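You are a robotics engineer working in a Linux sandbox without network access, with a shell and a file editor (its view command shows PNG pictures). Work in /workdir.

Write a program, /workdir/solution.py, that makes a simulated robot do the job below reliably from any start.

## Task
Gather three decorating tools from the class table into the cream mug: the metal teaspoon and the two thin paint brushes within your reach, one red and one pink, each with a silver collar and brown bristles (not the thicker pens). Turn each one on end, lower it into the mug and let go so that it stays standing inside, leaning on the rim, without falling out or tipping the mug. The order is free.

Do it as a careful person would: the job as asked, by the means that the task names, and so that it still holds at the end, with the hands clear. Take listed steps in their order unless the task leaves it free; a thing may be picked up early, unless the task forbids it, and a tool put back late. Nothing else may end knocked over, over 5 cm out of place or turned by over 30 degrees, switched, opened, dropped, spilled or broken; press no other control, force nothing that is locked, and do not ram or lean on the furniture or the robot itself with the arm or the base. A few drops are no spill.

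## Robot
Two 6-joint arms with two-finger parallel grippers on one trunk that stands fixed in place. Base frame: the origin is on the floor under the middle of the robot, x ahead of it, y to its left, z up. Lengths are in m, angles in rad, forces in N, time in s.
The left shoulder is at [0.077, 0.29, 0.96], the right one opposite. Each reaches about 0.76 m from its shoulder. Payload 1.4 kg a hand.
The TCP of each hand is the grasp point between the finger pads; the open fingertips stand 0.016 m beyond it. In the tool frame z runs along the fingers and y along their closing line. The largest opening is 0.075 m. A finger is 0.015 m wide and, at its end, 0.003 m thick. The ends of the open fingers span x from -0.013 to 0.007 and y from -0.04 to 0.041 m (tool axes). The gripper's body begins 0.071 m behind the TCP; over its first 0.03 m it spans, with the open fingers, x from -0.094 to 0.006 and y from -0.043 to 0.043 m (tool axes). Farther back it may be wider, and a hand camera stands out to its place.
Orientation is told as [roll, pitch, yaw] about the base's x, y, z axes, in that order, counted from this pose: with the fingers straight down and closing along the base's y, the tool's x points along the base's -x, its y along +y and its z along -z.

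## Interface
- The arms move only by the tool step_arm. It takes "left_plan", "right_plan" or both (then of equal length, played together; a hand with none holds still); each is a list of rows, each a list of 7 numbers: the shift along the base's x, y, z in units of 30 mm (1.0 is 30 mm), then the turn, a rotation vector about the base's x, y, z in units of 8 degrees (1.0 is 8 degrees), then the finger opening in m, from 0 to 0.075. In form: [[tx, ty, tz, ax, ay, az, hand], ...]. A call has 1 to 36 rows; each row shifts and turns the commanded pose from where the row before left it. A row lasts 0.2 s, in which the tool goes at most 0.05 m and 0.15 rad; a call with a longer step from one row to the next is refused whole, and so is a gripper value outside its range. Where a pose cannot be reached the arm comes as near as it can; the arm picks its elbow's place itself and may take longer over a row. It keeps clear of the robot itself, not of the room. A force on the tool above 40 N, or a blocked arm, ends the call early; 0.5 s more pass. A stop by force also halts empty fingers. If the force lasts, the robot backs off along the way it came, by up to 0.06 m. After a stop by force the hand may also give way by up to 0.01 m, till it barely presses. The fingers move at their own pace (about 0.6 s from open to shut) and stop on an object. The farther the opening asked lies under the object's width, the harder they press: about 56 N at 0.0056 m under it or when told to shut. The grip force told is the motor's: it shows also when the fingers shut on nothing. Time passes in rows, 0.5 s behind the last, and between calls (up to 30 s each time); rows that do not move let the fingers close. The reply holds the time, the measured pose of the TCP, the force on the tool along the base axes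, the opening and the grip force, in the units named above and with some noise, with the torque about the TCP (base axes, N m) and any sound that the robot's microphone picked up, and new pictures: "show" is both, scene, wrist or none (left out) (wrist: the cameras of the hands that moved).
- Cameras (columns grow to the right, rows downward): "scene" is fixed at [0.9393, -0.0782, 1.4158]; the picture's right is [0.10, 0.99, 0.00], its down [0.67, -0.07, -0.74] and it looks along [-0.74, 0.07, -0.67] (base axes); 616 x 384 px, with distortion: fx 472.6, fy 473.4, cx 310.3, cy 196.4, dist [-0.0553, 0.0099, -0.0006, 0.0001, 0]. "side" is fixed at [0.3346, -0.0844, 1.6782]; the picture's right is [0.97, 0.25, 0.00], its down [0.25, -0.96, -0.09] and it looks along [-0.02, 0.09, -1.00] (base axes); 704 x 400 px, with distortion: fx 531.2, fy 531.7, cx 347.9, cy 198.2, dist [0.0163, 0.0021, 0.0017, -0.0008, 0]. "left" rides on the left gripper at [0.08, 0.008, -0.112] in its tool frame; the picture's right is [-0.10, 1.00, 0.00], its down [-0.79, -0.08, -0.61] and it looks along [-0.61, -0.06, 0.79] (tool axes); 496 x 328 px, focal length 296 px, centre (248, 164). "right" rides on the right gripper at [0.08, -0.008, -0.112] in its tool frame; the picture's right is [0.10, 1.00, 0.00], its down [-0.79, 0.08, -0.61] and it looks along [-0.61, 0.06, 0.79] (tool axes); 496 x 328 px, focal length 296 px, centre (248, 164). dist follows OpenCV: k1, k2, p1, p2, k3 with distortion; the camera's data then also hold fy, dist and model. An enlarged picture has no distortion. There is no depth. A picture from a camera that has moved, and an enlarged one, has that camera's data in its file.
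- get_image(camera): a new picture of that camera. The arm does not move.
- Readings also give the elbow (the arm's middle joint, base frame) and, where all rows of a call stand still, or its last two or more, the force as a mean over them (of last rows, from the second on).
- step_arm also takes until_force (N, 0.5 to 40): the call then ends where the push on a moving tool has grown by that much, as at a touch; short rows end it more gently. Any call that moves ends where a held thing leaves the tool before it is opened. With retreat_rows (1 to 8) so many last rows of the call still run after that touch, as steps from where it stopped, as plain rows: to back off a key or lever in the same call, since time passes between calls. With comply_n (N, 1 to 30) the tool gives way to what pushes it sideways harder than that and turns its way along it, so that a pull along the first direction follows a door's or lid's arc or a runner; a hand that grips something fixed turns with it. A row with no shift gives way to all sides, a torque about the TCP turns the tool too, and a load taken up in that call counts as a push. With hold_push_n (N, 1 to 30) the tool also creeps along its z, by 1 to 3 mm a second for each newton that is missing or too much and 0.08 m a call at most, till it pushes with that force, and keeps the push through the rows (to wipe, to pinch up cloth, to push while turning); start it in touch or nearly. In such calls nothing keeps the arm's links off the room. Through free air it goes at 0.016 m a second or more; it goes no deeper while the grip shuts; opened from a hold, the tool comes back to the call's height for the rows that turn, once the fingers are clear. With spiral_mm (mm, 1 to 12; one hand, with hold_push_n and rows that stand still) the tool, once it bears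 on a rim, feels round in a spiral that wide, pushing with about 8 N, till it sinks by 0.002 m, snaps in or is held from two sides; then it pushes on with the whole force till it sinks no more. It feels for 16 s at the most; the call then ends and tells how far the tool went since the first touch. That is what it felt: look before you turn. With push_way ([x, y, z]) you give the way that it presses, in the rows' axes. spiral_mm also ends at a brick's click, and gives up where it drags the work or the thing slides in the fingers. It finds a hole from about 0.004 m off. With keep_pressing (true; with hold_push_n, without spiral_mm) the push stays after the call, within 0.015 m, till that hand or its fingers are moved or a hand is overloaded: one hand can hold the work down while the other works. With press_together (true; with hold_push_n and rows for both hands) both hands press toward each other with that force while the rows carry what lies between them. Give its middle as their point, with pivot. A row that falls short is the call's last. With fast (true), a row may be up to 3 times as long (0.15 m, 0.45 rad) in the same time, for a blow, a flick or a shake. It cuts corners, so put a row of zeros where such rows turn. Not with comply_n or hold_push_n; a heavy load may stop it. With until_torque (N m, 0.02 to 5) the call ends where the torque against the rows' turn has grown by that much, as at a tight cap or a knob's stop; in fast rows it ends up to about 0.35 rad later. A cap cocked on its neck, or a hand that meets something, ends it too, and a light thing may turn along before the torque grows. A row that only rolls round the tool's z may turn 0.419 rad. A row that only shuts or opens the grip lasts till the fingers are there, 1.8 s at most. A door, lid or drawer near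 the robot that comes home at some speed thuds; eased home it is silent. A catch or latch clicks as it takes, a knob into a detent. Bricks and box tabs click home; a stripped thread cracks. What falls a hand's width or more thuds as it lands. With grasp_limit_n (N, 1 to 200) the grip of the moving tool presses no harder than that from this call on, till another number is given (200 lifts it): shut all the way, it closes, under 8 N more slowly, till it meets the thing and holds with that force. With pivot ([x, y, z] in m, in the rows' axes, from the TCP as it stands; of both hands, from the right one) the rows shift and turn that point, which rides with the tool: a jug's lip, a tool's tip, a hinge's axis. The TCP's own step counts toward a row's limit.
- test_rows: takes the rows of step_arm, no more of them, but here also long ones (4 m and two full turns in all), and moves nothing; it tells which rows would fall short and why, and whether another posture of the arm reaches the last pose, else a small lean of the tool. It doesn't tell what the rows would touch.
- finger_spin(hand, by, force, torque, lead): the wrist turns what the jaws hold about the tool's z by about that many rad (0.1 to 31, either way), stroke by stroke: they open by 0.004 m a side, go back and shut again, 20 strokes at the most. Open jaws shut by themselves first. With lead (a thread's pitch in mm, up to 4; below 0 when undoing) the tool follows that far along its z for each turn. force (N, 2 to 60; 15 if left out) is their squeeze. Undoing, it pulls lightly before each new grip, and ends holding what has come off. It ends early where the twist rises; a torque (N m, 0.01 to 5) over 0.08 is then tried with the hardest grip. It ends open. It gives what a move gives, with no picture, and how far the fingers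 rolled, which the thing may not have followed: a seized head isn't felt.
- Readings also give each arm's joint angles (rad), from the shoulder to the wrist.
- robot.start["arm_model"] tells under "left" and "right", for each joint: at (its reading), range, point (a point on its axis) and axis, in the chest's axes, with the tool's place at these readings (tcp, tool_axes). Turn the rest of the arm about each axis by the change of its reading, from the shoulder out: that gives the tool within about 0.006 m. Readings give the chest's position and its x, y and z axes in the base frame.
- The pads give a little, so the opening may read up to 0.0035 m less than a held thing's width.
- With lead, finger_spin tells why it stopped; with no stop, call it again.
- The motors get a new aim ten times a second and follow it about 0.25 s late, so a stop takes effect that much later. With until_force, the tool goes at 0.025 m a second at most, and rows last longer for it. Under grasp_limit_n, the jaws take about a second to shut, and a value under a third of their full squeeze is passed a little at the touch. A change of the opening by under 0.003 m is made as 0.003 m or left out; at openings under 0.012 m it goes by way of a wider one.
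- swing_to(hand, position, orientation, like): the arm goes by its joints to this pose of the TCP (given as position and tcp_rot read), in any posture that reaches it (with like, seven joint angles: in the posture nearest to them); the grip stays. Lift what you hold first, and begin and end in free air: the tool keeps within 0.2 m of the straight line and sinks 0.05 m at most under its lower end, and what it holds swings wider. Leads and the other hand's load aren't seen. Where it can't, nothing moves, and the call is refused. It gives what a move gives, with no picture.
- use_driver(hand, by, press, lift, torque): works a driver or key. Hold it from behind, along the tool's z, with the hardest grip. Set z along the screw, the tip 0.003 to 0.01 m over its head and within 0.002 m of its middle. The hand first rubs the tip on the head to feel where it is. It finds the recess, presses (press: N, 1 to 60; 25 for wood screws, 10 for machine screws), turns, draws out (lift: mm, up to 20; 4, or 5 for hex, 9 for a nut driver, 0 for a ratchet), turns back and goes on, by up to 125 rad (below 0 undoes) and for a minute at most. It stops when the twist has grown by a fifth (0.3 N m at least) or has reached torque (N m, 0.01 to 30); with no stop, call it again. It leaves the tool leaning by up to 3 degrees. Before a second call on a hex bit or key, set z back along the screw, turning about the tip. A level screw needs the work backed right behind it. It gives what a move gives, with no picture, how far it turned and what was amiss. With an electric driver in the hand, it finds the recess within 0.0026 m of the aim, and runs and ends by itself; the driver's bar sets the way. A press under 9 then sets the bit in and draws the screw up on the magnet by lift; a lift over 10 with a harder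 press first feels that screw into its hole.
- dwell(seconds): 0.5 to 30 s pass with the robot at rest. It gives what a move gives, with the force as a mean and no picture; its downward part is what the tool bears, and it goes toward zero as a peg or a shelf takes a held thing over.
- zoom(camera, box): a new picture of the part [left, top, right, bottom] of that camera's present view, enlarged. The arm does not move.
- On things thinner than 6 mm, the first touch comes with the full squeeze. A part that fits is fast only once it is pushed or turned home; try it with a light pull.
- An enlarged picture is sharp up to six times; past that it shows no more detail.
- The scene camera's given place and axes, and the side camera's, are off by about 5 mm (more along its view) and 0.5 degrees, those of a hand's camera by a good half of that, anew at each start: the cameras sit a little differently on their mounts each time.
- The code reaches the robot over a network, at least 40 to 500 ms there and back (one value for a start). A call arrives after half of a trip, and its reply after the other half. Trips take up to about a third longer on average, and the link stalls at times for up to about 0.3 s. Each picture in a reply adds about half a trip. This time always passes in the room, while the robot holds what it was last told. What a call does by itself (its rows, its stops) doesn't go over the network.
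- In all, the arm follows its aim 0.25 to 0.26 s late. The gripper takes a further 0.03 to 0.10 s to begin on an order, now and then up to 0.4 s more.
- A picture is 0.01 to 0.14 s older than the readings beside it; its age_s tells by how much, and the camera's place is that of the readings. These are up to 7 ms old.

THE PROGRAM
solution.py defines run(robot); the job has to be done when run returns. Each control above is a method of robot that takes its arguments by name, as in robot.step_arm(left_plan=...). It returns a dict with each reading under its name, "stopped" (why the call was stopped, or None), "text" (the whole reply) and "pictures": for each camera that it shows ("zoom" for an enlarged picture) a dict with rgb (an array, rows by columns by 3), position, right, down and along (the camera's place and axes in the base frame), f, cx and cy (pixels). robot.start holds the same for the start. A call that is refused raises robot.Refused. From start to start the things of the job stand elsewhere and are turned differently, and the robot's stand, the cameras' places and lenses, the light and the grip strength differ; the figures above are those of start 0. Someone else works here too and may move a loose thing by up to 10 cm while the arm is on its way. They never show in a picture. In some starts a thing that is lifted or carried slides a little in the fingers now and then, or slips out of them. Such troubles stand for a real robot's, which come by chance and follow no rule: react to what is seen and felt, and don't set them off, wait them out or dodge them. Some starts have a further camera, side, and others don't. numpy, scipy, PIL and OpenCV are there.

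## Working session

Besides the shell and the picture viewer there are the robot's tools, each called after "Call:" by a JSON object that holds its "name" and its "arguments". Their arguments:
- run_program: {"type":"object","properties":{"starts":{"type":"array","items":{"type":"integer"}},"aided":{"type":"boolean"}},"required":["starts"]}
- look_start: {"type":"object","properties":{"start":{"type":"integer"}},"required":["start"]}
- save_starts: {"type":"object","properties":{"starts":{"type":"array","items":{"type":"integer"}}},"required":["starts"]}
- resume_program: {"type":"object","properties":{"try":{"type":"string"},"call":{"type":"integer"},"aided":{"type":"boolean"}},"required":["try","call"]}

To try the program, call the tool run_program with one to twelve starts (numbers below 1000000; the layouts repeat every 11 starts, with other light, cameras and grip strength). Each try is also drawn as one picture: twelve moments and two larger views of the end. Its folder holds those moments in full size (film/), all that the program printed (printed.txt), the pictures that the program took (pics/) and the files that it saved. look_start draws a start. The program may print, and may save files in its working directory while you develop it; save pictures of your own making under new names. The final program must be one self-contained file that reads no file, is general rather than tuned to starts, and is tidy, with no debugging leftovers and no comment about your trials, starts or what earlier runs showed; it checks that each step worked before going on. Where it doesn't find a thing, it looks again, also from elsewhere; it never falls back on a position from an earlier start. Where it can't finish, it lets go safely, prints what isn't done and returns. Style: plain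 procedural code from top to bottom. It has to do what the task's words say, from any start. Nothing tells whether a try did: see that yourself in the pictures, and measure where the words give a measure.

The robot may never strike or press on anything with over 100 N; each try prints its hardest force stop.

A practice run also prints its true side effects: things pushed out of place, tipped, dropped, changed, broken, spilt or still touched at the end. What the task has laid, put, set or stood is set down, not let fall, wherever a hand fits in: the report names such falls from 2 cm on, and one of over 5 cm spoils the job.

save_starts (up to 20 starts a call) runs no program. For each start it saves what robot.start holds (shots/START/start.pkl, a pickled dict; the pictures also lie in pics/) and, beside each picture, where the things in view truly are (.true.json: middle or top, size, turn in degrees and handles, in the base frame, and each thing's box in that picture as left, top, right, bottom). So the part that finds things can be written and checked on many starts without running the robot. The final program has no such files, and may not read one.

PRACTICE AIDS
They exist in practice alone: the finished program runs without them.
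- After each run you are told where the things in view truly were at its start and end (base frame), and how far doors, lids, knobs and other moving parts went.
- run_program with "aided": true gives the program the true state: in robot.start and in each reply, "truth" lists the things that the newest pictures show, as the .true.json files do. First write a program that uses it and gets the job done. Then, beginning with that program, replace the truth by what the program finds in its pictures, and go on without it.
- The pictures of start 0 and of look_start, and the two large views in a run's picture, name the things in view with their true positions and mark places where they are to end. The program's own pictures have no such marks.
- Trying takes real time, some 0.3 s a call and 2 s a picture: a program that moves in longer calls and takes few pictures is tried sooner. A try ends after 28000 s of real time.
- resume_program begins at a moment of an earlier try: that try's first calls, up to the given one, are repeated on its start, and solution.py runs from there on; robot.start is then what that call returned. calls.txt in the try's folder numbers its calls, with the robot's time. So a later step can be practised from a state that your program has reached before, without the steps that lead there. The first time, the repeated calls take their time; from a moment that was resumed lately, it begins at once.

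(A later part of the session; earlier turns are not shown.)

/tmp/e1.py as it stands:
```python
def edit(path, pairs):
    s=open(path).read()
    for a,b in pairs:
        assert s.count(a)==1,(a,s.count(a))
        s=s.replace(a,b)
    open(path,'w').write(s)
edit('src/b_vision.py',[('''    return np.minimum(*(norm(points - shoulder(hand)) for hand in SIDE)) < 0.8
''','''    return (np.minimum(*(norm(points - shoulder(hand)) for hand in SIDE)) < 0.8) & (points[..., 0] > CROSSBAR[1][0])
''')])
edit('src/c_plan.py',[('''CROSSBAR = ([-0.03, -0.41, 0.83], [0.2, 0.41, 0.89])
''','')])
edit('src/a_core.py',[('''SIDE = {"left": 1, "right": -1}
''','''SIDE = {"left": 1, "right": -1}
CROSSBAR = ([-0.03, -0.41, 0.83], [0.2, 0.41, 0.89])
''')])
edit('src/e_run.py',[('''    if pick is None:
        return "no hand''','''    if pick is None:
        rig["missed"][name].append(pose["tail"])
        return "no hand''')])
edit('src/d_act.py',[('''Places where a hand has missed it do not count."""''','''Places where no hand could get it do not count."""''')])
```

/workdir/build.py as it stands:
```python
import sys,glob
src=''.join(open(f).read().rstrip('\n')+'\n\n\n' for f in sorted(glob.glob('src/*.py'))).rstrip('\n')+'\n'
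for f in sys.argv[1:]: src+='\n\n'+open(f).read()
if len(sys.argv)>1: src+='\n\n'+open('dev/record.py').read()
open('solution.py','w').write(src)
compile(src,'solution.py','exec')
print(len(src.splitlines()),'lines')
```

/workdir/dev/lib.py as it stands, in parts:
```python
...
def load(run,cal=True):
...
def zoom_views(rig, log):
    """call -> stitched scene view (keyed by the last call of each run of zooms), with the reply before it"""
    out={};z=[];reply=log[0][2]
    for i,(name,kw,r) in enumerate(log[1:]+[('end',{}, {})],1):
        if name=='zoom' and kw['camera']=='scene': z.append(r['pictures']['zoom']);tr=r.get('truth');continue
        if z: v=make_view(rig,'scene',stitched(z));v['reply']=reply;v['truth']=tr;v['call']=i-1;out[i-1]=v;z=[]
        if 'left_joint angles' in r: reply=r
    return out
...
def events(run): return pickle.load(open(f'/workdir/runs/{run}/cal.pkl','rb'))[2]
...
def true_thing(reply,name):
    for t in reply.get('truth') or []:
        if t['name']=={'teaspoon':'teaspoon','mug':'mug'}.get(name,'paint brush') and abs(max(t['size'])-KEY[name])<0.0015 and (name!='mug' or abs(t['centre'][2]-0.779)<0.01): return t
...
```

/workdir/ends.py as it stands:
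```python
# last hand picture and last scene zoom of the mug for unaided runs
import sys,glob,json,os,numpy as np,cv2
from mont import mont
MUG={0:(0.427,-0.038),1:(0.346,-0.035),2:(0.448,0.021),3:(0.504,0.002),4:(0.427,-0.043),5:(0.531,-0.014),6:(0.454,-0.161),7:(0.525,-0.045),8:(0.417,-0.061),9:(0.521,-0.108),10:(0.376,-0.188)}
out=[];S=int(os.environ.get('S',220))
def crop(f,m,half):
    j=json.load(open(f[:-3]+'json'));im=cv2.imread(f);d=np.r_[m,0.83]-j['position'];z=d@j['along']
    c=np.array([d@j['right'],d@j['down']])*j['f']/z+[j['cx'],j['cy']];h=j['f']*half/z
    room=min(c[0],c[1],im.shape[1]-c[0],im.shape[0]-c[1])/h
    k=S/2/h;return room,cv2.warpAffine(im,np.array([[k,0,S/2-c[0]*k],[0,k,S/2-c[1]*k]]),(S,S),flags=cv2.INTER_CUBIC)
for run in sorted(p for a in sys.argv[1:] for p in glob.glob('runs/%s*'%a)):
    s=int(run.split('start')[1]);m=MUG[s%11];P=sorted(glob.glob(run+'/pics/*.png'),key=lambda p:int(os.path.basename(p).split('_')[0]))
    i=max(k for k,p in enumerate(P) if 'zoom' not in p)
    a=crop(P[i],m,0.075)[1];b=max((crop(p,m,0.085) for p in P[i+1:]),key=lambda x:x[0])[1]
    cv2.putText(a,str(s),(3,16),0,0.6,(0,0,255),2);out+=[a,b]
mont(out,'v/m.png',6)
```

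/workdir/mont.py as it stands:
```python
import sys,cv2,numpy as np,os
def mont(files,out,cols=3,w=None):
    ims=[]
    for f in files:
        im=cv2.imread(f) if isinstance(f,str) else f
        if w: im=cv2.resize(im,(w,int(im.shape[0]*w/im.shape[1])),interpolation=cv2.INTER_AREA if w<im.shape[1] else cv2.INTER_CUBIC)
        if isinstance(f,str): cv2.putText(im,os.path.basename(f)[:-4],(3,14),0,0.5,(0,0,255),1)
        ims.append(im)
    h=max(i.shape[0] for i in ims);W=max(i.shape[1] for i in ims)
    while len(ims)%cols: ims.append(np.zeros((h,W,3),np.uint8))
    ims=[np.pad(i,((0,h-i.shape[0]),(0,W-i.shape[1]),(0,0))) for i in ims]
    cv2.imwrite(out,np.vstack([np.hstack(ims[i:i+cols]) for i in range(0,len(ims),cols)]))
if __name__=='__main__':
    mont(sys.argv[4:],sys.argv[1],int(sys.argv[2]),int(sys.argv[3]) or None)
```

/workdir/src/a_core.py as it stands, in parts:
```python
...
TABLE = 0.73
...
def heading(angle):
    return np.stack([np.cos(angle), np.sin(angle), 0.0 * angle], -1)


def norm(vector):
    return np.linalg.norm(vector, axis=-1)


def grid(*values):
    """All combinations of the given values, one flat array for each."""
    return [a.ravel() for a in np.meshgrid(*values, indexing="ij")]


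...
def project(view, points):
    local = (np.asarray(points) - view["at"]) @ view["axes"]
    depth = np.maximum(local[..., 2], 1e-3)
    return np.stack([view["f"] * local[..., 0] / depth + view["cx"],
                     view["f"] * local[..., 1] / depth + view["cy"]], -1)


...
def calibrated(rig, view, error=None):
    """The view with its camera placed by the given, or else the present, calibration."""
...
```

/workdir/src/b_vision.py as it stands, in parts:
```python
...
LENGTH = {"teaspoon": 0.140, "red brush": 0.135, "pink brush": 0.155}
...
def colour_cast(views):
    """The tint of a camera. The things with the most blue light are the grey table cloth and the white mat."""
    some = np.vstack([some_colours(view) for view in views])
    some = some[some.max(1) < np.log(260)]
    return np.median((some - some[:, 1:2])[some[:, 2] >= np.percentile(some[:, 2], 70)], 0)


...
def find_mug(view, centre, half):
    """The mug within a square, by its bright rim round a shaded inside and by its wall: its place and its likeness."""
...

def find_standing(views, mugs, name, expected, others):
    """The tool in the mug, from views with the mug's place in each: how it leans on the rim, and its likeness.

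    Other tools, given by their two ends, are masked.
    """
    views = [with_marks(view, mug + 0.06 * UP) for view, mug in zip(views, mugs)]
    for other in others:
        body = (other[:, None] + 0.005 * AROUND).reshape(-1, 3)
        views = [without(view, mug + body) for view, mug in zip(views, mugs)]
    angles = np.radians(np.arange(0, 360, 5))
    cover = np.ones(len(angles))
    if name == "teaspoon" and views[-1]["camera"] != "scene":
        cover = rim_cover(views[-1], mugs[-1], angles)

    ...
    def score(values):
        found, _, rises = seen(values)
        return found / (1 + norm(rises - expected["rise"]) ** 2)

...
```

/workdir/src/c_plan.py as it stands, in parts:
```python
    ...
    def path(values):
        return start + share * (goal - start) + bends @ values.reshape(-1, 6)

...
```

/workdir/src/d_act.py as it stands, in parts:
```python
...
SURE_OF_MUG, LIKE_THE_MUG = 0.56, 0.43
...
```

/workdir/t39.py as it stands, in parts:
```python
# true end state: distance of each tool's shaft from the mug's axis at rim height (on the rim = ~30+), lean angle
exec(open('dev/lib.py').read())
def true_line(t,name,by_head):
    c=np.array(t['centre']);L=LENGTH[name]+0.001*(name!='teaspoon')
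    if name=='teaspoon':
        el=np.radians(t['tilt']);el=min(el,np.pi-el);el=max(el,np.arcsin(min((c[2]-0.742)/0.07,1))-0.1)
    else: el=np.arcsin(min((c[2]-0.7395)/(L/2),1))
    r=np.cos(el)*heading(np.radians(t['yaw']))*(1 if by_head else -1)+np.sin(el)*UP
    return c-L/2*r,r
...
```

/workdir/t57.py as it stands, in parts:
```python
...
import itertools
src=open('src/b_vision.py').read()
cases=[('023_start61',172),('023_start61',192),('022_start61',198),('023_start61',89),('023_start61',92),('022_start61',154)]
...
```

```bash
cd /workdir && time python3 t62.py 027 030 041; time python3 t39.py 030 041; grep -l stand2 t*.py
```

```text
teaspoon by_tail dev [ 0  1  1  2  2  3  3  4  4  6  6  6  7  7  8  8  8  9 12 16]
   top err (n<3) [ 4  5  5  5  5  5  6  6  7  8  8 12 13 17] 40 out [44.716 47.518 50.364] z [0.864 0.868 0.871]
teaspoon by_head dev [  1   2   2   4   6   7  17  19  22  24  29  39  58  85 114 137]
   top err (n<3) [ 6  8 10 10 10 11 12 13 18 20 20 33 40 76] 32 out [46.171 60.823 65.589] z [0.854 0.865 0.865]
red brush by_tail dev [ 1  2  5  7  7  8 13 14 18 18 18 19 23 24 25 30 42 44 47]
   top err (n<3) [3 3 3 3 3 3 3 4 4 4 4 5 6 6] 19 out [37.602 48.217 54.638] z [0.846 0.848 0.858]
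red brush by_head dev [ 1  2  3  3  4  6  7  7  8  8  9 12 15 15 28 39 46]
   top err (n<3) [2 3 3 3 3 3 4 4 4 4 4 5 5 8] 16 out [45.78  47.208 50.676] z [0.848 0.85  0.85 ]
pink brush by_tail dev [ 4  6  8  9 11 12 19 21 22 24 27 33 63]
pink brush by_head dev [  0   0   0   2   2   4   5   5   6   6   7   9  11  11  11  13  14  16  17  19  22  43 124]
   top err (n<3) [5] 1 out [57.904 57.904 57.904] z [0.866 0.866 0.866]
[('027_start71', 'teas', 2, 33, np.float64(0.12)), ('027_start78', 'teas', 2, 76, np.float64(0.16)), ('041_start4009', 'teas', 1, 40, np.float64(0.13))]
start2000 teas r31 l18 (fit top 6 foot10) | red  r31 l35 (fit top 2 foot 2) | pink r32 l24 (fit top 2 foot 3)
start53 teas r32 l26 (fit top 3 foot 1) | red  r32 l35 (fit top 0 foot 3) | pink r33 l20 (fit top 2 foot 4)
start61 teas r35 l31 (fit top 2 foot 1) | red  r35 l37 (fit top 7 foot 4) | pink r34 l20 (fit top 1 foot 4)
start64 teas r32 l21 (fit top 4 foot 2) | red  r30 l35 (fit top 1 foot 0) | pink r33 l25 (fit top 1 foot 2)
start66 teas r33 l21 (fit top 2 foot 5) | red  r32 l37 (fit top 2 foot 1) | pink r31 l36 (fit top 2 foot 2)
start67 teas r43 l34 (fit top 5 foot13) | red  r31 l37 (fit top 3 foot 1) | pink r33 l36 (fit top 2 foot 3)
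start68 teas r30 l24 (fit top 4 foot 4) | red  r30 l35 (fit top 3 foot 6) | pink r32 l36 (fit top 4 foot 1)
start69 teas r39 l32 (fit top 1 foot11) | red  r33 l37 (fit top 2 foot 1) | pink r33 l17 (fit top 1 foot 3)
start70 teas r27 l 8 (fit top 3 foot16) | red  r30 l35 (fit top 2 foot 1) | pink r29 l32 (fit top 3 foot 3)
start71 teas r30 l32 (fit top 4 foot 7) | pink r31 l36 (fit top 1 foot 2) | red  r33 l37 (fit top 0 foot 6)
start73 teas r27 l20 (fit top 1 foot11) | red  r32 l35 (fit top 3 foot 3) | pink r34 l36 (fit top 0 foot 3)
start76 teas r33 l23 (fit top 5 foot 2) | red  r33 l37 (fit top 9 foot 5) | pink r32 l36 (fit top 1 foot 8)
start3006 teas r39 l31 (fit top 1 foot 4) | red  r30 l35 (fit top 6 foot 7) | pink r32 l36 (fit top 2 foot 4)
start4001 teas r31 l21 (fit top 3 foot 2) | red  r32 l37 (fit top 1 foot 3) | pink r32 l36 (fit top 1 foot 2)
start4002 teas r34 l18 (fit top 5 foot 5) | red  r31 l35 (fit top 2 foot11) | pink r32 l36 (fit top 1 foot 1)
start4003 teas r31 l20 (fit top 2 foot 1) | red  r32 l37 (fit top 3 foot 2) | pink r32 l36 (fit top 3 foot 2)
start4004 teas r33 l20 (fit top 5 foot 2) | red  r31 l35 (fit top 4 foot 3) | pink r32 l36 (fit top 3 foot 5)
start4005 teas r36 l18 (fit top 2 foot 2) | red  r35 l38 (fit top 2 foot 1) | pink r29 l34 (fit top 3 foot35)
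start4006 teas r27 l34 (fit top 3 foot 2) | red  r30 l35 (fit top 2 foot 4) | pink r31 l36 (fit top 2 foot 7)
start4007 teas r39 l31 (fit top 1 foot21) | red  r36 l37 (fit top 2 foot 4) | pink r33 l36 (fit top 1 foot 1)
start4008 teas r38 l31 (fit top 9 foot28) | red  r32 l35 (fit top 1 foot 7) | pink r30 l36 (fit top 1 foot28)
start4009 teas r29 l32 (fit top10 foot55) | red  r22 l29 (fit top 2 foot 3) | pink r31 l36 (fit top 1 foot 3)
start4010 teas r39 l32 (fit top 1 foot 2) | red  r34 l37 (fit top 2 foot 2) | pink r31 l36 (fit top 1 foot 3)
start4011 teas r30 l21 (fit top 1 foot 3) | red  r32 l37 (fit top 3 foot 0) | pink r30 l36 (fit top 1 foot 6)
t64.py
real	0m2.116s
user	0m0.937s
sys	0m1.950s

real	0m1.018s
user	0m0.770s
sys	0m0.873s
```

```bash
cd /workdir && cat t64.py; ls -la dev/stand2.pkl
```

```text
# spoon in the mug with/without brush masks: score and top error; also with the spoon masked-absent control
exec(open('t39.py').read().split('def job')[0])
cv2.setNumThreads(1)
_g=grey_of if 'grey_of' in globals() else None
def job(run):
    rig,views,log=load(run);E=events(run);Z=zoom_views(rig,log);V={v['call']:v for v in views if not v['zoom']};out=[];above=None;done=set();last={};k=0
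    for e in E:
        rig['error']=e['error']
        if e['tag']=='above': above=calibrated(rig,V[e['call']])
        if e['tag']!='stand' or e['call'] in done or e['call'] not in Z or len(e['standing'])<2: continue
        done.add(e['call']);es={x['name']:x for x in E if x['tag']=='stand' and x['call']==e['call']}
        while k<=e['call']:
            for kk in list(LENGTH)+['mug']:
                t=true_thing(log[k][2],kk)
                if t: last[kk]=t
            k+=1
        if 'teaspoon' not in es or last['teaspoon']['centre'][2]<0.77: continue
        vs,ms=[calibrated(rig,Z[e['call']])],[e['mug']]
        m,s=find_mug(above,e['mug'],0.03)
        if s>=SURE_OF_MUG: vs.append(above);ms.append(m)
        br=[x['found'][0]['foot']+np.outer([0,LENGTH[n]],x['found'][0]['rise']) for n,x in es.items() if n!='teaspoon']
        ex=[x for x in E if x['tag']=='stand' and x['name']=='teaspoon'][0]['found'][0];m=last['mug'];mc=np.array(m['centre'])-0.019*heading(np.radians(m['yaw']))
        f,r=true_line(last['teaspoon'],'teaspoon',ex['by_head']);top=f-np.r_[mc[:2],TABLE]+0.14*r
        def crop(v,mug):
            if v['camera']!='scene': return v
            c=project(v,mug+np.stack(grid([-.2,.2],[-.2,.2],[0,.17]),-1));lo=np.maximum(c.min(0),0).astype(int);hi=c.max(0).astype(int)
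            w={k:x for k,x in v.items() if k in('at','axes','f','cx','cy','camera','cast','tool')}
            w['cx']-=lo[0];w['cy']-=lo[1];w['rgb']=np.clip(v['rgb'][lo[1]:hi[1],lo[0]:hi[0]],0,255).round().astype(np.uint8);w['clear']=v['clear'][lo[1]:hi[1],lo[0]:hi[0]].copy();return w
        out.append(dict(run=run,n=len(es),views=[crop({k:x for k,x in v.items() if k not in('reply','truth')},m) for v,m in zip(vs,ms)],mugs=ms,br=br,ex=ex,top=top))
    return out
def test(i):
    x=B[i];vs=[dict(v,rgb=v['rgb'].astype(np.float32)) for v in x['views']];res=[]
    x['ex']=dict(x['ex'],seen=True)
    for o in ([],x['br']):
        g,s=find_standing(vs,x['mugs'],'teaspoon',x['ex'],o);res+=[s,1000*norm(g['foot']+0.14*g['rise']-x['top'])]
    return (x['run'][:3]+'_'+x['run'][9:],x['n'],*res)
from multiprocessing import Pool
if len(sys.argv)>1:
    B=sum(Pool(2).map(job,sorted(os.path.basename(p) for a in sys.argv[1:] for p in glob.glob('runs/%s*'%a) if os.path.exists(p+'/cal.pkl')),1),[]);pickle.dump(B,open('dev/stand2.pkl','wb'))
B=[b for b in pickle.load(open('dev/stand2.pkl','rb')) if b['run'] not in('021_start54','021_start56')];R=Pool(2).map(test,range(len(B)),2)
f=lambda L:' | '.join('%s n%d %.2f/%.0f -> %.2f/%.0f'%r for r in L)
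print(len(R),'wrong before',sum(r[3]>25 for r in R),'after',sum(r[5]>25 for r in R));print(f([r for r in R if r[3]>25 or r[5]>25]));print('lowest',f(sorted(R,key=lambda r:r[4])[:14]))
-rw-r--r-- 1 agent agent 407735091 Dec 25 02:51 dev/stand2.pkl
```

```bash
cd /workdir && cat > t82.py <<'EOF'
# first fit of the spoon in the mug: bench
exec(open('t39.py').read().split('def job')[0])
cv2.setNumThreads(1)
def job(run):
  try:
    rig,views,log=load(run);E=events(run);Z=zoom_views(rig,log);V={v['call']:v for v in views if not v['zoom']};above=None;last={};k=0
    for e in E:
        rig['error']=e['error']
        if e['tag']=='above': above=calibrated(rig,V[e['call']])
        if e['tag']!='stand' or e['name']!='teaspoon' or e['call'] not in Z: continue
        while k<=e['call']:
            for kk in list(LENGTH)+['mug']:
                t=true_thing(log[k][2],kk)
                if t: last[kk]=t
            k+=1
        if 'teaspoon' not in last or last['teaspoon']['centre'][2]<0.77: continue
        if len(e['standing'])>1: return []
        vs,ms=[calibrated(rig,Z[e['call']])],[e['mug']]
        m,s=find_mug(above,e['mug'],0.03)
        if s>=SURE_OF_MUG: vs.append(above);ms.append(m)
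        ex=e['expected'];m=last['mug'];mc=np.array(m['centre'])-0.019*heading(np.radians(m['yaw']))
        f,r=true_line(last['teaspoon'],'teaspoon',ex['by_head']);f=f-np.r_[mc[:2],TABLE]
        def crop(v,mug):
            if v['camera']!='scene': return dict(v,rgb=np.clip(v['rgb'],0,255).round().astype(np.uint8))
            c=project(v,mug+np.stack(grid([-.13,.13],[-.13,.13],[0,.17]),-1));lo=np.maximum(c.min(0),0).astype(int);hi=c.max(0).astype(int)
            w={k:x for k,x in v.items() if k in('at','axes','f','cx','cy','camera','cast','tool')}
            w['cx']-=lo[0];w['cy']-=lo[1];w['rgb']=np.clip(v['rgb'][lo[1]:hi[1],lo[0]:hi[0]],0,255).round().astype(np.uint8);w['clear']=v['clear'][lo[1]:hi[1],lo[0]:hi[0]].copy();return w
        return [dict(run=run,views=[crop({k:x for k,x in v.items() if k not in('reply','truth')},m) for v,m in zip(vs,ms)],mugs=ms,ex=ex,foot=f,rise=r,truth=last['teaspoon'])]
    return []
  except Exception as err:
    print(run,'skipped',repr(err)[:80]);return []
from multiprocessing import Pool
B=sum(Pool(2,maxtasksperchild=4).map(job,sorted(os.path.basename(p) for a in sys.argv[1:] for p in glob.glob('runs/%s*'%a) if os.path.exists(p+'/cal.pkl')),1),[]);pickle.dump(B,open('dev/stand3.pkl','wb'))
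print(len(B),sum(b['ex']['by_head'] for b in B))
EOF
time python3 t82.py 012 013 019 020 021 022 023 026 027 029 030 033 041
cat > t83.py <<'EOF'
exec(open('dev/lib.py').read())
cv2.setNumThreads(1)
src=open('src/b_vision.py').read();src=src[src.index('def find_standing'):]
variants={'base':[], 'half':[('norm(rises - expected["rise"]) ** 2','0.4 * norm(rises - expected["rise"]) ** 2')],'none':[('norm(rises - expected["rise"]) ** 2','0')]}
if os.path.exists('/tmp/var.py'): exec(open('/tmp/var.py').read())
F={}
for k,ed in variants.items():
    s=src
    for a,b in ed: assert a in s,a; s=s.replace(a,b)
    exec(s.replace('def find_standing','def fs_'+k),globals());F[k]=globals()['fs_'+k]
B=pickle.load(open('dev/stand3.pkl','rb'))
def test(i):
    x=B[i];vs=[dict(v,rgb=v['rgb'].astype(np.float32)) for v in x['views']];res=[]
    for k in F:
        g,s=F[k](vs,x['mugs'],'teaspoon',x['ex'],[]);res.append((s,1000*norm(g['foot']+0.14*g['rise']-x['foot']-0.14*x['rise']),1000*norm((g['foot']-x['foot'])[:2])))
    return res
from multiprocessing import Pool
R=np.array(Pool(2).map(test,range(len(B)),2))
for j,k in enumerate(F):
    print(k,'top err>15:',(R[:,j,1]>15).sum(),'foot err>20',(R[:,j,2]>20).sum(),'min score',np.sort(R[:,j,0])[:5], [(B[i]['run'][:3]+'_'+B[i]['run'][9:],int(B[i]['ex']['by_head']),round(R[i,j,0],2).item(),int(R[i,j,1])) for i in np.nonzero(R[:,j,1]>15)[0]])
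EOF
rm -f /tmp/var.py; time python3 t83.py
```

```text
97 46
base top err>15: 10 foot err>20 7 min score [0.107 0.109 0.109 0.119 0.126] [('019_137', 1, 0.11, 25), ('019_38', 1, 0.13, 17), ('020_38', 1, 0.13, 16), ('022_58', 1, 0.17, 17), ('023_111', 1, 0.19, 21), ('023_61', 1, 0.19, 21), ('023_65', 0, 0.18, 15), ('026_210', 1, 0.12, 19), ('027_67', 1, 0.19, 19), ('041_4007', 1, 0.28, 19)]
half top err>15: 7 foot err>20 6 min score [0.107 0.108 0.109 0.119 0.135] [('019_137', 1, 0.11, 26), ('019_38', 1, 0.15, 15), ('022_58', 1, 0.18, 21), ('023_61', 1, 0.19, 21), ('023_65', 0, 0.18, 15), ('026_210', 1, 0.12, 18), ('041_4010', 1, 0.18, 19)]
none top err>15: 5 foot err>20 4 min score [0.107 0.108 0.109 0.135 0.138] [('019_137', 1, 0.11, 26), ('019_38', 1, 0.15, 15), ('022_58', 1, 0.18, 21), ('023_65', 0, 0.18, 15), ('041_4010', 1, 0.18, 19)]
real	3m3.581s
user	5m35.095s
sys	0m22.325s

real	3m53.772s
user	7m36.445s
sys	0m3.605s
```

```bash
cd /workdir && cat > t84.py <<'EOF'
exec(open('t83.py').read().split('B=pickle')[0])
B=pickle.load(open('dev/stand3.pkl','rb'))
for bh in (0,1):
    print(bh,np.sort([min(b['truth']['tilt'],180-b['truth']['tilt']) for b in B if b['ex']['by_head']==bh]))
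run='041_start4009'
rig,views,log=load(run);E=events(run);Z=zoom_views(rig,log);V={v['call']:v for v in views if not v['zoom']}
for e in E:
    rig['error']=e['error']
    if e['tag']=='above': above=calibrated(rig,V[e['call']])
    if e['tag']=='stand': break
vs,ms=[calibrated(rig,Z[e['call']])],[e['mug']]
vs[0]['cast']=colour_cast(vs)
m,s=find_mug(above,e['mug'],0.03);vs.append(above);ms.append(m)
for k in F:
    g,s=F[k](vs,ms,'teaspoon',e['expected'],[]);print(k,round(s,3),g['foot'],'dir %.0f lean %.0f'%(np.degrees(np.arctan2(g['rise'][1],g['rise'][0])),np.degrees(np.arccos(g['rise'][2]))))
EOF
python3 t84.py
```

```text
0 [64 65 66 66 66 66 66 67 67 67 67 67 67 67 68 68 68 68 68 69 69 69 69 69 69 69 69 69 70 70 70 70 70 70 70 70 70 70 71 71 71 71 72 72 72 72 72 72 73 74 75]
1 [34 42 54 56 56 56 56 56 56 57 57 58 58 58 58 58 58 58 58 58 58 58 58 58 58 58 58 59 59 59 59 59 59 59 59 59 59 59 59 59 59 59 62 63 64 64]Traceback (most recent call last):
  File "/workdir/t84.py", line 11, in <module>
    vs,ms=[calibrated(rig,Z[e['call']])],[e['mug']]
                          ~^^^^^^^^^^^
KeyError: 94
```

```bash
cd /workdir && sed -i 's/Z=zoom_views(rig,log);V=/Z=zoom_views(rig,log[:95]);V=/' t84.py && python3 t84.py
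```

```text
0 [64 65 66 66 66 66 66 67 67 67 67 67 67 67 68 68 68 68 68 69 69 69 69 69 69 69 69 69 70 70 70 70 70 70 70 70 70 70 71 71 71 71 72 72 72 72 72 72 73 74 75]
1 [34 42 54 56 56 56 56 56 56 57 57 58 58 58 58 58 58 58 58 58 58 58 58 58 58 58 58 59 59 59 59 59 59 59 59 59 59 59 59 59 59 59 62 63 64 64]
base 0.129 [-0.027  0.022  0.011] dir -72 lean 14
half 0.184 [0.033 0.005 0.011] dir 180 lean 36
none 0.184 [0.033 0.005 0.011] dir 180 lean 36
```

```bash
cd /workdir && cat > /tmp/e2.py <<'EOF'
exec(open('/tmp/e1.py').read().split("edit('src")[0])
edit('src/b_vision.py',[('''    Other tools, given by their two ends, are masked.
    """
''','''    Other tools, given by their two ends, are masked. The spoon turns as it tips, so at first it may lean any way.
    """
    trust = 0.3 if name == "teaspoon" and not expected["seen"] else 1
'''),('found / (1 + norm(rises - expected["rise"]) ** 2)','found / (1 + trust * norm(rises - expected["rise"]) ** 2)')])
EOF
python3 /tmp/e2.py && python3 build.py && awk 'length>120' solution.py; python3 -m pyflakes solution.py 2>&1 | head; python3 -c "import ast;ast.parse(open('solution.py').read())"; grep -n "pickle\|open(\|truth\|LOG" solution.py; cp solution.py dev/backup/solution_042.py; rm -rf dev/backup/src_042; cp -r src dev/backup/src_042
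```

```text
1549 lines
python3.13: No module named pyflakes
```

Call:
{"name": "run_program", "arguments": {"starts": [5000,5001,5002,5003,5004,5005,5006,5007,5008,5009,5010,5011]}}

```text
start 5000: the program ran to its end; ended at 454 s after 247 calls; force stops 0; side effects: none; picture: runs/042_start5000/film.png
truly, at the start (base frame, m): paint brush middle [0.47, 0.178, 0.733], turned 14.0 degrees; desk mug top [0.454, -0.161, 0.739], turned 146.0 degrees; paint brush middle [0.527, 0.034, 0.733], turned 40.0 degrees; teaspoon middle [0.454, -0.271, 0.739], turned 164.0 degrees; mug middle [0.439, -0.151, 0.779], turned 146.0 degrees; work mat middle [0.483, -0.176, 0.731], turned 0.0 degrees; wooden rolling pin middle [0.485, 0.584, 0.743], turned 4.0 degrees; white paper sheet middle [0.479, 0.378, 0.73], its own corners [[0.387, 0.248, 0.73], [0.577, 0.253, 0.73], [0.571, 0.508, 0.73], [0.381, 0.503, 0.73]], 100% lying open; mobile phone middle [0.456, 0.662, 0.734], turned 4.0 degrees; wooden rolling pin middle [0.61, -0.179, 0.743], turned 80.0 degrees; yellow fondant bag middle [0.697, -0.219, 0.74], turned 2.0 degrees; plain cupcake middle [0.66, 0.474, 0.763], turned 93.0 degrees; plain cupcake middle [0.658, 0.395, 0.763], turned -113.0 degrees; mobile phone middle [0.449, 0.802, 0.734], turned -1.0 degrees; dusting pouch middle [0.694, -0.078, 0.774], turned 40.0 degrees; cupcake box lid middle [0.704, 0.429, 0.793], turned to -0.0 degrees (shut 0.0, open 125.0)
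truly, at the end (base frame, m): paint brush middle [0.443, -0.161, 0.803], turned -36.0 degrees; desk mug top [0.458, -0.163, 0.739], turned 148.0 degrees; paint brush middle [0.451, -0.159, 0.794], turned -31.0 degrees; teaspoon middle [0.469, -0.141, 0.805], turned 43.0 degrees
truly, parts that move: cupcake box lid turns from 0 (shut) to 125 (open) degrees: -0 at the start, -0 to -0 on the way, -0 at the end; plain cupcake box lid turns from 0 (shut) to 125 (open) degrees: 143.2 at the start, 143.2 to 143.2 on the way, 143.2 at the end
The teaspoon: it no longer lay where it had been seen.
The teaspoon: it had to be laid down nearer first.
The teaspoon and both brushes stand in the mug.

start 5001: the program ran to its end; ended at 297 s after 160 calls; force stops 0; side effects: none; picture: runs/042_start5001/film.png
truly, at the start (base frame, m): paint brush middle [0.556, 0.253, 0.733], turned 173.0 degrees; desk mug top [0.525, -0.045, 0.739], turned -106.0 degrees; paint brush middle [0.531, 0.138, 0.733], turned 44.0 degrees; teaspoon middle [0.564, -0.322, 0.738], turned -79.0 degrees; mug middle [0.52, -0.062, 0.779], turned -106.0 degrees; work mat middle [0.583, -0.126, 0.731], turned 0.0 degrees; white paper sheet middle [0.579, 0.428, 0.73], its own corners [[0.487, 0.298, 0.73], [0.677, 0.303, 0.73], [0.671, 0.558, 0.73], [0.481, 0.553, 0.73]], 100% lying open; wooden rolling pin middle [0.585, 0.634, 0.743], turned 4.0 degrees
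truly, at the end (base frame, m): paint brush middle [0.517, -0.031, 0.803], turned 87.0 degrees; desk mug top [0.525, -0.045, 0.739], turned -106.0 degrees; paint brush middle [0.525, -0.053, 0.794], turned 105.0 degrees; teaspoon middle [0.544, -0.057, 0.803], turned 151.0 degrees
truly, parts that move: cupcake box lid turns from 0 (shut) to 125 (open) degrees: -0 at the start, -0 to -0 on the way, -0 at the end; plain cupcake box lid turns from 0 (shut) to 125 (open) degrees: 143.2 at the start, 143.2 to 143.2 on the way, 143.2 at the end
The teaspoon and both brushes stand in the mug.

start 5002: the program ran to its end; ended at 278 s after 160 calls; force stops 0; side effects: none; picture: runs/042_start5002/film.png
truly, at the start (base frame, m): paint brush middle [0.262, 0.193, 0.733], turned 60.0 degrees; desk mug top [0.417, -0.061, 0.739], turned 134.0 degrees; paint brush middle [0.37, 0.17, 0.733], turned -177.0 degrees; teaspoon middle [0.575, -0.1, 0.739], turned 65.0 degrees; mug middle [0.405, -0.048, 0.779], turned 134.0 degrees; dusting pouch middle [0.335, 0.353, 0.78], turned 125.0 degrees; fluted pastry cutter middle [0.391, 0.312, 0.748], turned 45.0 degrees; cornflour pot middle [0.335, 0.353, 0.749], turned 45.0 degrees; work mat middle [0.537, -0.066, 0.731], turned 45.0 degrees; large round pastry cutter middle [0.469, 0.267, 0.745], turned 45.0 degrees; buttercream tub lid middle [0.467, 0.425, 0.772], turned 145.0 degrees; plain cupcake middle [0.257, 0.462, 0.763], turned -68.0 degrees; white paper sheet middle [0.142, 0.323, 0.73], its own corners [[0.17, 0.166, 0.73], [0.3, 0.304, 0.73], [0.115, 0.48, 0.73], [-0.016, 0.342, 0.73]], 100% lying open; buttercream tub middle [0.467, 0.425, 0.751], turned 145.0 degrees; cupcake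 box lid middle [0.266, 0.518, 0.793], turned to -0.0 degrees (shut 0.0, open 125.0); glass ramekin middle [0.557, 0.304, 0.749], turned 45.0 degrees
truly, at the end (base frame, m): paint brush middle [0.408, -0.07, 0.803], turned -129.0 degrees; desk mug top [0.418, -0.061, 0.739], turned 134.0 degrees; paint brush middle [0.415, -0.074, 0.797], turned 98.0 degrees; teaspoon middle [0.437, -0.073, 0.803], turned 148.0 degrees; cupcake box lid middle [0.266, 0.518, 0.793], turned to -0.0 degrees (shut 0.0, open 125.0); plain cupcake middle [0.259, 0.574, 0.763], turned -145.0 degrees; plain cupcake middle [0.202, 0.519, 0.763], turned 138.0 degrees; cupcake box middle [0.258, 0.518, 0.765], turned 44.0 degrees; plain cupcake middle [0.314, 0.517, 0.763], turned 9.0 degrees; plain cupcake middle [0.257, 0.462, 0.763], turned -68.0 degrees; large mint fondant bag middle [0.011, 0.677, 0.74], turned 135.0 degrees; dusting pouch middle [0.335, 0.353, 0.78], turned 125.0 degrees; wooden rolling pin middle [0.001, 0.473, 0.743], turned 49.0 degrees; gel pen middle [0.462, 0.606, 0.735], turned 37.0 degrees
truly, parts that move: cupcake box lid turns from 0 (shut) to 125 (open) degrees: -0 at the start, -0 to -0 on the way, -0 at the end
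The teaspoon and both brushes stand in the mug.

start 5003: the program ran to its end; ended at 329 s after 205 calls; force stops 0; side effects: none; picture: runs/042_start5003/film.png
truly, at the start (base frame, m): paint brush middle [0.492, 0.172, 0.733], turned -28.0 degrees; desk mug top [0.521, -0.108, 0.739], turned 3.0 degrees; paint brush middle [0.585, 0.023, 0.733], turned -161.0 degrees; teaspoon middle [0.627, -0.235, 0.739], turned 88.0 degrees; mug middle [0.539, -0.107, 0.779], turned 3.0 degrees; work mat middle [0.583, -0.176, 0.731], turned 0.0 degrees; white paper sheet middle [0.579, 0.378, 0.73], its own corners [[0.487, 0.248, 0.73], [0.677, 0.253, 0.73], [0.671, 0.508, 0.73], [0.481, 0.503, 0.73]], 100% lying open; wooden rolling pin middle [0.585, 0.584, 0.743], turned 4.0 degrees
truly, at the end (base frame, m): paint brush middle [0.505, -0.1, 0.803], turned -55.0 degrees; desk mug top [0.521, -0.106, 0.739], turned 3.0 degrees; paint brush middle [0.529, -0.103, 0.794], turned 30.0 degrees; teaspoon middle [0.524, -0.085, 0.802], turned -89.0 degrees
truly, parts that move: cupcake box lid turns from 0 (shut) to 125 (open) degrees: -0 at the start, -0 to -0 on the way, -0 at the end
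The teaspoon: it had to be laid down nearer first.
The teaspoon and both brushes stand in the mug.

start 5004: the program ran to its end; ended at 287 s after 163 calls; force stops 0; side effects: none; picture: runs/042_start5004/film.png
truly, at the start (base frame, m): paint brush middle [0.412, 0.157, 0.733], turned 178.0 degrees; desk mug top [0.376, -0.188, 0.739], turned 118.0 degrees; paint brush middle [0.424, -0.008, 0.733], turned 32.0 degrees; teaspoon middle [0.485, -0.291, 0.739], turned 84.0 degrees; mug middle [0.368, -0.172, 0.779], turned 118.0 degrees; work mat middle [0.433, -0.226, 0.731], turned 0.0 degrees; fluted pastry cutter middle [0.597, 0.144, 0.748], turned 0.0 degrees; dusting pouch middle [0.587, 0.213, 0.78], turned 80.0 degrees; large round pastry cutter middle [0.62, 0.057, 0.745], turned 0.0 degrees; white paper sheet middle [0.429, 0.328, 0.73], its own corners [[0.337, 0.198, 0.73], [0.527, 0.203, 0.73], [0.521, 0.458, 0.73], [0.331, 0.453, 0.73]], 100% lying open; cornflour pot middle [0.587, 0.213, 0.749], turned 0.0 degrees; wooden rolling pin middle [0.56, -0.229, 0.743], turned 80.0 degrees; dusting pouch middle [0.644, -0.128, 0.774], turned 40.0 degrees; cornflour pot middle [0.644, -0.128, 0.749], turned 0.0 degrees; glass ramekin middle [0.708, 0.021, 0.749], turned 0.0 degrees; plain cupcake middle [0.608, 0.345, 0.763], turned -113.0 degrees
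truly, at the end (base frame, m): paint brush middle [0.392, -0.185, 0.804], turned 44.0 degrees; desk mug top [0.375, -0.186, 0.739], turned 117.0 degrees; paint brush middle [0.383, -0.183, 0.794], turned -134.0 degrees; teaspoon middle [0.378, -0.166, 0.802], turned -93.0 degrees; mobile phone middle [0.406, 0.612, 0.734], turned 4.0 degrees; wooden rolling pin middle [0.435, 0.534, 0.743], turned 4.0 degrees; mobile phone middle [0.399, 0.752, 0.734], turned -1.0 degrees
truly, parts that move: plain cupcake box lid turns from 0 (shut) to 125 (open) degrees: 143.2 at the start, 143.2 to 143.2 on the way, 143.2 at the end; cupcake box lid turns from 0 (shut) to 125 (open) degrees: -0 at the start, -0 to -0 on the way, -0 at the end
The teaspoon and both brushes stand in the mug.

start 5005: the program ran to its end; ended at 352 s after 174 calls; force stops 0; side effects: none; picture: runs/042_start5005/film.png
truly, at the start (base frame, m): paint brush middle [0.29, 0.136, 0.733], turned 59.0 degrees; desk mug top [0.428, -0.025, 0.739], turned 20.0 degrees; paint brush middle [0.397, 0.128, 0.733], turned 47.0 degrees; teaspoon middle [0.532, -0.138, 0.739], turned 7.0 degrees; dusting pouch middle [0.335, 0.353, 0.78], turned 125.0 degrees; fluted pastry cutter middle [0.391, 0.312, 0.748], turned 45.0 degrees; mug middle [0.445, -0.019, 0.779], turned 20.0 degrees; large round pastry cutter middle [0.469, 0.266, 0.745], turned 45.0 degrees; cornflour pot middle [0.335, 0.353, 0.749], turned 45.0 degrees; white paper sheet middle [0.142, 0.323, 0.73], its own corners [[0.17, 0.166, 0.73], [0.3, 0.304, 0.73], [0.115, 0.48, 0.73], [-0.015, 0.342, 0.73]], 100% lying open; dusting pouch middle [0.617, 0.152, 0.774], turned 85.0 degrees; glass ramekin middle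 [0.557, 0.303, 0.749], turned 45.0 degrees; buttercream tub lid middle [0.467, 0.424, 0.772], turned 145.0 degrees; plain cupcake middle [0.257, 0.462, 0.763], turned -68.0 degrees; cornflour pot middle [0.617, 0.152, 0.749], turned 45.0 degrees; buttercream tub middle [0.467, 0.424, 0.751], turned 145.0 degrees
truly, at the end (base frame, m): paint brush middle [0.414, -0.03, 0.804], turned -131.0 degrees; desk mug top [0.428, -0.025, 0.739], turned 20.0 degrees; paint brush middle [0.435, -0.022, 0.794], turned -166.0 degrees; teaspoon middle [0.449, -0.036, 0.804], turned 153.0 degrees; cupcake box lid middle [0.266, 0.518, 0.793], turned to -0.0 degrees (shut 0.0, open 125.0); plain cupcake middle [0.259, 0.574, 0.763], turned -145.0 degrees; plain cupcake middle [0.202, 0.519, 0.763], turned 138.0 degrees; cupcake box middle [0.258, 0.518, 0.765], turned 44.0 degrees; plain cupcake middle [0.314, 0.517, 0.763], turned 9.0 degrees; plain cupcake middle [0.257, 0.462, 0.763], turned -68.0 degrees; large mint fondant bag middle [0.011, 0.677, 0.74], turned 135.0 degrees; dusting pouch middle [0.335, 0.353, 0.78], turned 125.0 degrees; wooden rolling pin middle [0.001, 0.473, 0.743], turned 49.0 degrees; gel pen middle [0.463, 0.605, 0.735], turned 37.0 degrees; bottle photo prop middle [0.306, 0.82, 0.732], turned 41.0 degrees; cornflour pot middle [0.335, 0.353, 0.749], turned 45.0 degrees
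truly, parts that move: cupcake box lid turns from 0 (shut) to 125 (open) degrees: -0 at the start, -0 to -0 on the way, -0 at the end
The pink brush: it no longer lay where it had been seen.
The teaspoon and both brushes stand in the mug.

start 5006: the program ran to its end; ended at 363 s after 160 calls; force stops 0; side effects: none; picture: runs/042_start5006/film.png
truly, at the start (base frame, m): paint brush middle [0.306, 0.213, 0.733], turned 7.0 degrees; desk mug top [0.346, -0.035, 0.738], turned 122.0 degrees; paint brush middle [0.409, 0.127, 0.733], turned -107.0 degrees; teaspoon middle [0.517, -0.127, 0.739], turned 119.0 degrees; dusting pouch middle [0.335, 0.353, 0.78], turned 125.0 degrees; fluted pastry cutter middle [0.391, 0.312, 0.748], turned 45.0 degrees; large round pastry cutter middle [0.469, 0.266, 0.745], turned 45.0 degrees; mug middle [0.335, -0.018, 0.778], turned 122.0 degrees; cornflour pot middle [0.335, 0.353, 0.749], turned 45.0 degrees; buttercream tub lid middle [0.467, 0.424, 0.772], turned 145.0 degrees; buttercream tub middle [0.467, 0.424, 0.751], turned 145.0 degrees; glass ramekin middle [0.557, 0.303, 0.749], turned 45.0 degrees; crumpled cling film middle [0.557, 0.403, 0.74], turned 65.0 degrees; dusting pouch middle [0.617, 0.152, 0.774], turned 85.0 degrees; cupcake box lid middle [0.266, 0.518, 0.793], turned to -0.0 degrees (shut 0.0, open 125.0); cornflour pot middle [0.617, 0.152, 0.749], turned 45.0 degrees
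truly, at the end (base frame, m): paint brush middle [0.349, -0.021, 0.801], turned 68.0 degrees; desk mug top [0.346, -0.035, 0.738], turned 122.0 degrees; paint brush middle [0.332, -0.029, 0.794], turned 26.0 degrees; teaspoon middle [0.347, -0.048, 0.799], turned -18.0 degrees; cupcake box lid middle [0.266, 0.518, 0.793], turned to -0.0 degrees (shut 0.0, open 125.0); plain cupcake middle [0.259, 0.574, 0.763], turned -145.0 degrees; plain cupcake middle [0.202, 0.519, 0.763], turned 138.0 degrees; cupcake box middle [0.258, 0.518, 0.765], turned 44.0 degrees; large mint fondant bag middle [0.011, 0.677, 0.74], turned 135.0 degrees; wooden rolling pin middle [0.001, 0.473, 0.743], turned 49.0 degrees; dusting pouch middle [0.335, 0.353, 0.78], turned 125.0 degrees; dusting pouch middle [-0.018, 0.842, 0.776], turned 165.0 degrees
truly, parts that move: cupcake box lid turns from 0 (shut) to 125 (open) degrees: -0 at the start, -0 to -0 on the way, -0 at the end
The teaspoon and both brushes stand in the mug.

start 5007: the program ran to its end; ended at 418 s after 214 calls; force stops 0; side effects: none; picture: runs/042_start5007/film.png
truly, at the start (base frame, m): paint brush middle [0.64, 0.139, 0.733], turned 89.0 degrees; desk mug top [0.448, 0.021, 0.739], turned -45.0 degrees; paint brush middle [0.535, 0.17, 0.733], turned -156.0 degrees; teaspoon middle [0.346, -0.149, 0.739], turned -173.0 degrees; mug middle [0.461, 0.009, 0.779], turned -45.0 degrees; work mat middle [0.429, -0.113, 0.731], turned -45.0 degrees; wooden rolling pin middle [0.517, -0.205, 0.743], turned 35.0 degrees; yellow fondant bag middle [0.55, -0.294, 0.74], turned -43.0 degrees; dusting pouch middle [0.647, -0.192, 0.774], turned -5.0 degrees; cornflour pot middle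 [0.647, -0.192, 0.749], turned -45.0 degrees
truly, at the end (base frame, m): paint brush middle [0.437, 0.014, 0.803], turned -163.0 degrees; desk mug top [0.447, 0.026, 0.739], turned -43.0 degrees; paint brush middle [0.441, 0.033, 0.795], turned 100.0 degrees; teaspoon middle [0.454, 0.032, 0.798], turned -11.0 degrees; plain cupcake box lid middle [0.375, -0.577, 0.862], turned to 143.2 degrees (shut 0.0, open 125.0); plain cupcake middle [0.346, -0.689, 0.763], turned -45.0 degrees; plain cupcake middle [0.348, -0.768, 0.763], turned 109.0 degrees; plain cupcake box middle [0.387, -0.728, 0.765], turned 2.0 degrees; plain cupcake middle [0.425, -0.687, 0.763], turned 32.0 degrees
truly, parts that move: plain cupcake box lid turns from 0 (shut) to 125 (open) degrees: 143.2 at the start, 143.2 to 143.2 on the way, 143.2 at the end; cupcake box lid turns from 0 (shut) to 125 (open) degrees: -0 at the start, -0 to -0 on the way, -0 at the end
The teaspoon: it no longer lay where it had been seen.
The teaspoon and both brushes stand in the mug.

start 5008: the program ran to its end; ended at 326 s after 179 calls; force stops 0; side effects: none; picture: runs/042_start5008/film.png
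truly, at the start (base frame, m): paint brush middle [0.515, 0.319, 0.733], turned 16.0 degrees; desk mug top [0.504, 0.002, 0.739], turned -91.0 degrees; paint brush middle [0.522, 0.15, 0.733], turned -166.0 degrees; teaspoon middle [0.581, -0.177, 0.739], turned -172.0 degrees; mug middle [0.504, -0.016, 0.779], turned -91.0 degrees; work mat middle [0.583, -0.076, 0.731], turned 0.0 degrees; white paper sheet middle [0.579, 0.478, 0.73], its own corners [[0.487, 0.348, 0.73], [0.677, 0.353, 0.73], [0.671, 0.608, 0.73], [0.481, 0.603, 0.73]], 100% lying open; wooden rolling pin middle [0.71, -0.079, 0.743], turned 80.0 degrees
truly, at the end (base frame, m): paint brush middle [0.49, -0.003, 0.803], turned 50.0 degrees; desk mug top [0.505, 0.003, 0.739], turned -90.0 degrees; paint brush middle [0.512, 0.006, 0.795], turned 19.0 degrees; teaspoon middle [0.515, -0.02, 0.805], turned -47.0 degrees
truly, parts that move: cupcake box lid turns from 0 (shut) to 125 (open) degrees: -0 at the start, -0 to -0 on the way, -0 at the end; plain cupcake box lid turns from 0 (shut) to 125 (open) degrees: 143.2 at the start, 143.2 to 143.2 on the way, 143.2 at the end
The teaspoon and both brushes stand in the mug.

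start 5009: the program ran to its end; ended at 299 s after 160 calls; force stops 0; side effects: none; picture: runs/042_start5009/film.png
truly, at the start (base frame, m): paint brush middle [0.298, 0.215, 0.733], turned 13.0 degrees; desk mug top [0.427, -0.043, 0.739], turned 70.0 degrees; paint brush middle [0.372, 0.072, 0.733], turned 51.0 degrees; teaspoon middle [0.523, -0.142, 0.739], turned -66.0 degrees; mug middle [0.433, -0.026, 0.779], turned 70.0 degrees; dusting pouch middle [0.335, 0.353, 0.78], turned 125.0 degrees; fluted pastry cutter middle [0.391, 0.312, 0.748], turned 45.0 degrees; large round pastry cutter middle [0.469, 0.266, 0.745], turned 45.0 degrees; cornflour pot middle [0.335, 0.353, 0.749], turned 45.0 degrees; work mat middle [0.537, -0.066, 0.731], turned 45.0 degrees; white paper sheet middle [0.142, 0.323, 0.73], its own corners [[0.17, 0.166, 0.73], [0.3, 0.304, 0.73], [0.115, 0.48, 0.73], [-0.015, 0.342, 0.73]], 100% lying open; dusting pouch middle [0.617, 0.152, 0.774], turned 85.0 degrees; glass ramekin middle [0.557, 0.303, 0.749], turned 45.0 degrees; buttercream tub lid middle [0.467, 0.424, 0.772], turned 145.0 degrees; plain cupcake middle [0.257, 0.462, 0.763], turned -68.0 degrees; cornflour pot middle [0.617, 0.152, 0.749], turned 45.0 degrees
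truly, at the end (base frame, m): paint brush middle [0.423, -0.029, 0.803], turned 99.0 degrees; desk mug top [0.429, -0.042, 0.739], turned 71.0 degrees; paint brush middle [0.406, -0.037, 0.798], turned 56.0 degrees; teaspoon middle [0.436, -0.032, 0.798], turned -10.0 degrees; cupcake box lid middle [0.266, 0.518, 0.793], turned to -0.0 degrees (shut 0.0, open 125.0); plain cupcake middle [0.259, 0.574, 0.763], turned -145.0 degrees; plain cupcake middle [0.202, 0.519, 0.763], turned 138.0 degrees; cupcake box middle [0.258, 0.518, 0.765], turned 44.0 degrees; plain cupcake middle [0.314, 0.517, 0.763], turned 9.0 degrees; plain cupcake middle [0.257, 0.462, 0.763], turned -68.0 degrees; large mint fondant bag middle [0.011, 0.677, 0.74], turned 135.0 degrees; wooden rolling pin middle [0.001, 0.473, 0.743], turned 49.0 degrees; dusting pouch middle [0.335, 0.353, 0.78], turned 125.0 degrees
truly, parts that move: cupcake box lid turns from 0 (shut) to 125 (open) degrees: -0 at the start, -0 to -0 on the way, -0 at the end
The teaspoon and both brushes stand in the mug.

start 5010: the program ran to its end; ended at 272 s after 148 calls; force stops 0; side effects: none; picture: runs/042_start5010/film.png
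truly, at the start (base frame, m): paint brush middle [0.339, 0.177, 0.733], turned 56.0 degrees; desk mug top [0.531, -0.014, 0.739], turned -118.0 degrees; paint brush middle [0.475, 0.175, 0.733], turned -70.0 degrees; teaspoon middle [0.646, -0.147, 0.739], turned -175.0 degrees; mug middle [0.523, -0.029, 0.779], turned -118.0 degrees; dusting pouch middle [0.406, 0.353, 0.78], turned 125.0 degrees; white paper sheet middle [0.213, 0.323, 0.73], its own corners [[0.24, 0.166, 0.73], [0.371, 0.304, 0.73], [0.186, 0.48, 0.73], [0.055, 0.342, 0.73]], 100% lying open; work mat middle [0.608, -0.066, 0.731], turned 45.0 degrees; cornflour pot middle [0.406, 0.353, 0.749], turned 45.0 degrees; fluted pastry cutter middle [0.462, 0.312, 0.748], turned 45.0 degrees; plain cupcake middle [0.328, 0.462, 0.763], turned -68.0 degrees; large round pastry cutter middle [0.54, 0.266, 0.745], turned 45.0 degrees; cupcake box lid middle [0.337, 0.518, 0.793], turned to -0.0 degrees (shut 0.0, open 125.0); plain cupcake middle [0.273, 0.519, 0.763], turned 138.0 degrees; wooden rolling pin middle [0.699, 0.022, 0.743], turned 125.0 degrees; cupcake box middle [0.329, 0.518, 0.765], turned 44.0 degrees
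truly, at the end (base frame, m): paint brush middle [0.545, -0.013, 0.803], turned -12.0 degrees; desk mug top [0.531, -0.013, 0.739], turned -118.0 degrees; paint brush middle [0.518, -0.009, 0.795], turned -72.0 degrees; teaspoon middle [0.549, -0.028, 0.807], turned -41.0 degrees; cupcake box lid middle [0.337, 0.518, 0.793], turned to -0.0 degrees (shut 0.0, open 125.0); plain cupcake middle [0.273, 0.519, 0.763], turned 138.0 degrees; plain cupcake middle [0.33, 0.574, 0.763], turned -145.0 degrees; cupcake box middle [0.329, 0.518, 0.765], turned 44.0 degrees; large mint fondant bag middle [0.082, 0.677, 0.74], turned 135.0 degrees; plain cupcake middle [0.328, 0.462, 0.763], turned -68.0 degrees; plain cupcake middle [0.385, 0.517, 0.763], turned 9.0 degrees; wooden rolling pin middle [0.072, 0.473, 0.743], turned 49.0 degrees; mobile phone middle [-0.005, 0.508, 0.734], turned 49.0 degrees
truly, parts that move: cupcake box lid turns from 0 (shut) to 125 (open) degrees: -0 at the start, -0 to -0 on the way, -0 at the end
The teaspoon and both brushes stand in the mug.

start 5011: the program ran to its end; ended at 319 s after 175 calls; force stops 0; side effects: none; picture: runs/042_start5011/film.png
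truly, at the start (base frame, m): paint brush middle [0.47, 0.178, 0.733], turned 14.0 degrees; paint brush middle [0.527, 0.034, 0.733], turned 40.0 degrees; teaspoon middle [0.454, -0.271, 0.739], turned 164.0 degrees; mug middle [0.439, -0.151, 0.779], turned 146.0 degrees; work mat middle [0.483, -0.176, 0.731], turned 0.0 degrees; white paper sheet middle [0.479, 0.378, 0.73], its own corners [[0.387, 0.248, 0.73], [0.577, 0.253, 0.73], [0.571, 0.508, 0.73], [0.381, 0.503, 0.73]], 100% lying open; wooden rolling pin middle [0.485, 0.584, 0.743], turned 4.0 degrees; wooden rolling pin middle [0.61, -0.179, 0.743], turned 80.0 degrees; mobile phone middle [0.456, 0.662, 0.734], turned 4.0 degrees; yellow fondant bag middle [0.697, -0.219, 0.74], turned 2.0 degrees; dusting pouch middle [0.694, -0.078, 0.774], turned 40.0 degrees; plain cupcake middle [0.66, 0.474, 0.763], turned 93.0 degrees; plain cupcake middle [0.658, 0.395, 0.763], turned -113.0 degrees; cornflour pot middle [0.694, -0.078, 0.749], turned 0.0 degrees
truly, at the end (base frame, m): paint brush middle [0.455, -0.146, 0.802], turned -68.0 degrees; paint brush middle [0.46, -0.167, 0.794], turned 136.0 degrees; teaspoon middle [0.457, -0.186, 0.805], turned -85.0 degrees
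truly, parts that move: cupcake box lid turns from 0 (shut) to 125 (open) degrees: -0 at the start, -0 to -0 on the way, -0 at the end
The teaspoon and both brushes stand in the mug.
```

```bash
cd /workdir; python3 ends.py 042
```

```text
(no output)
```

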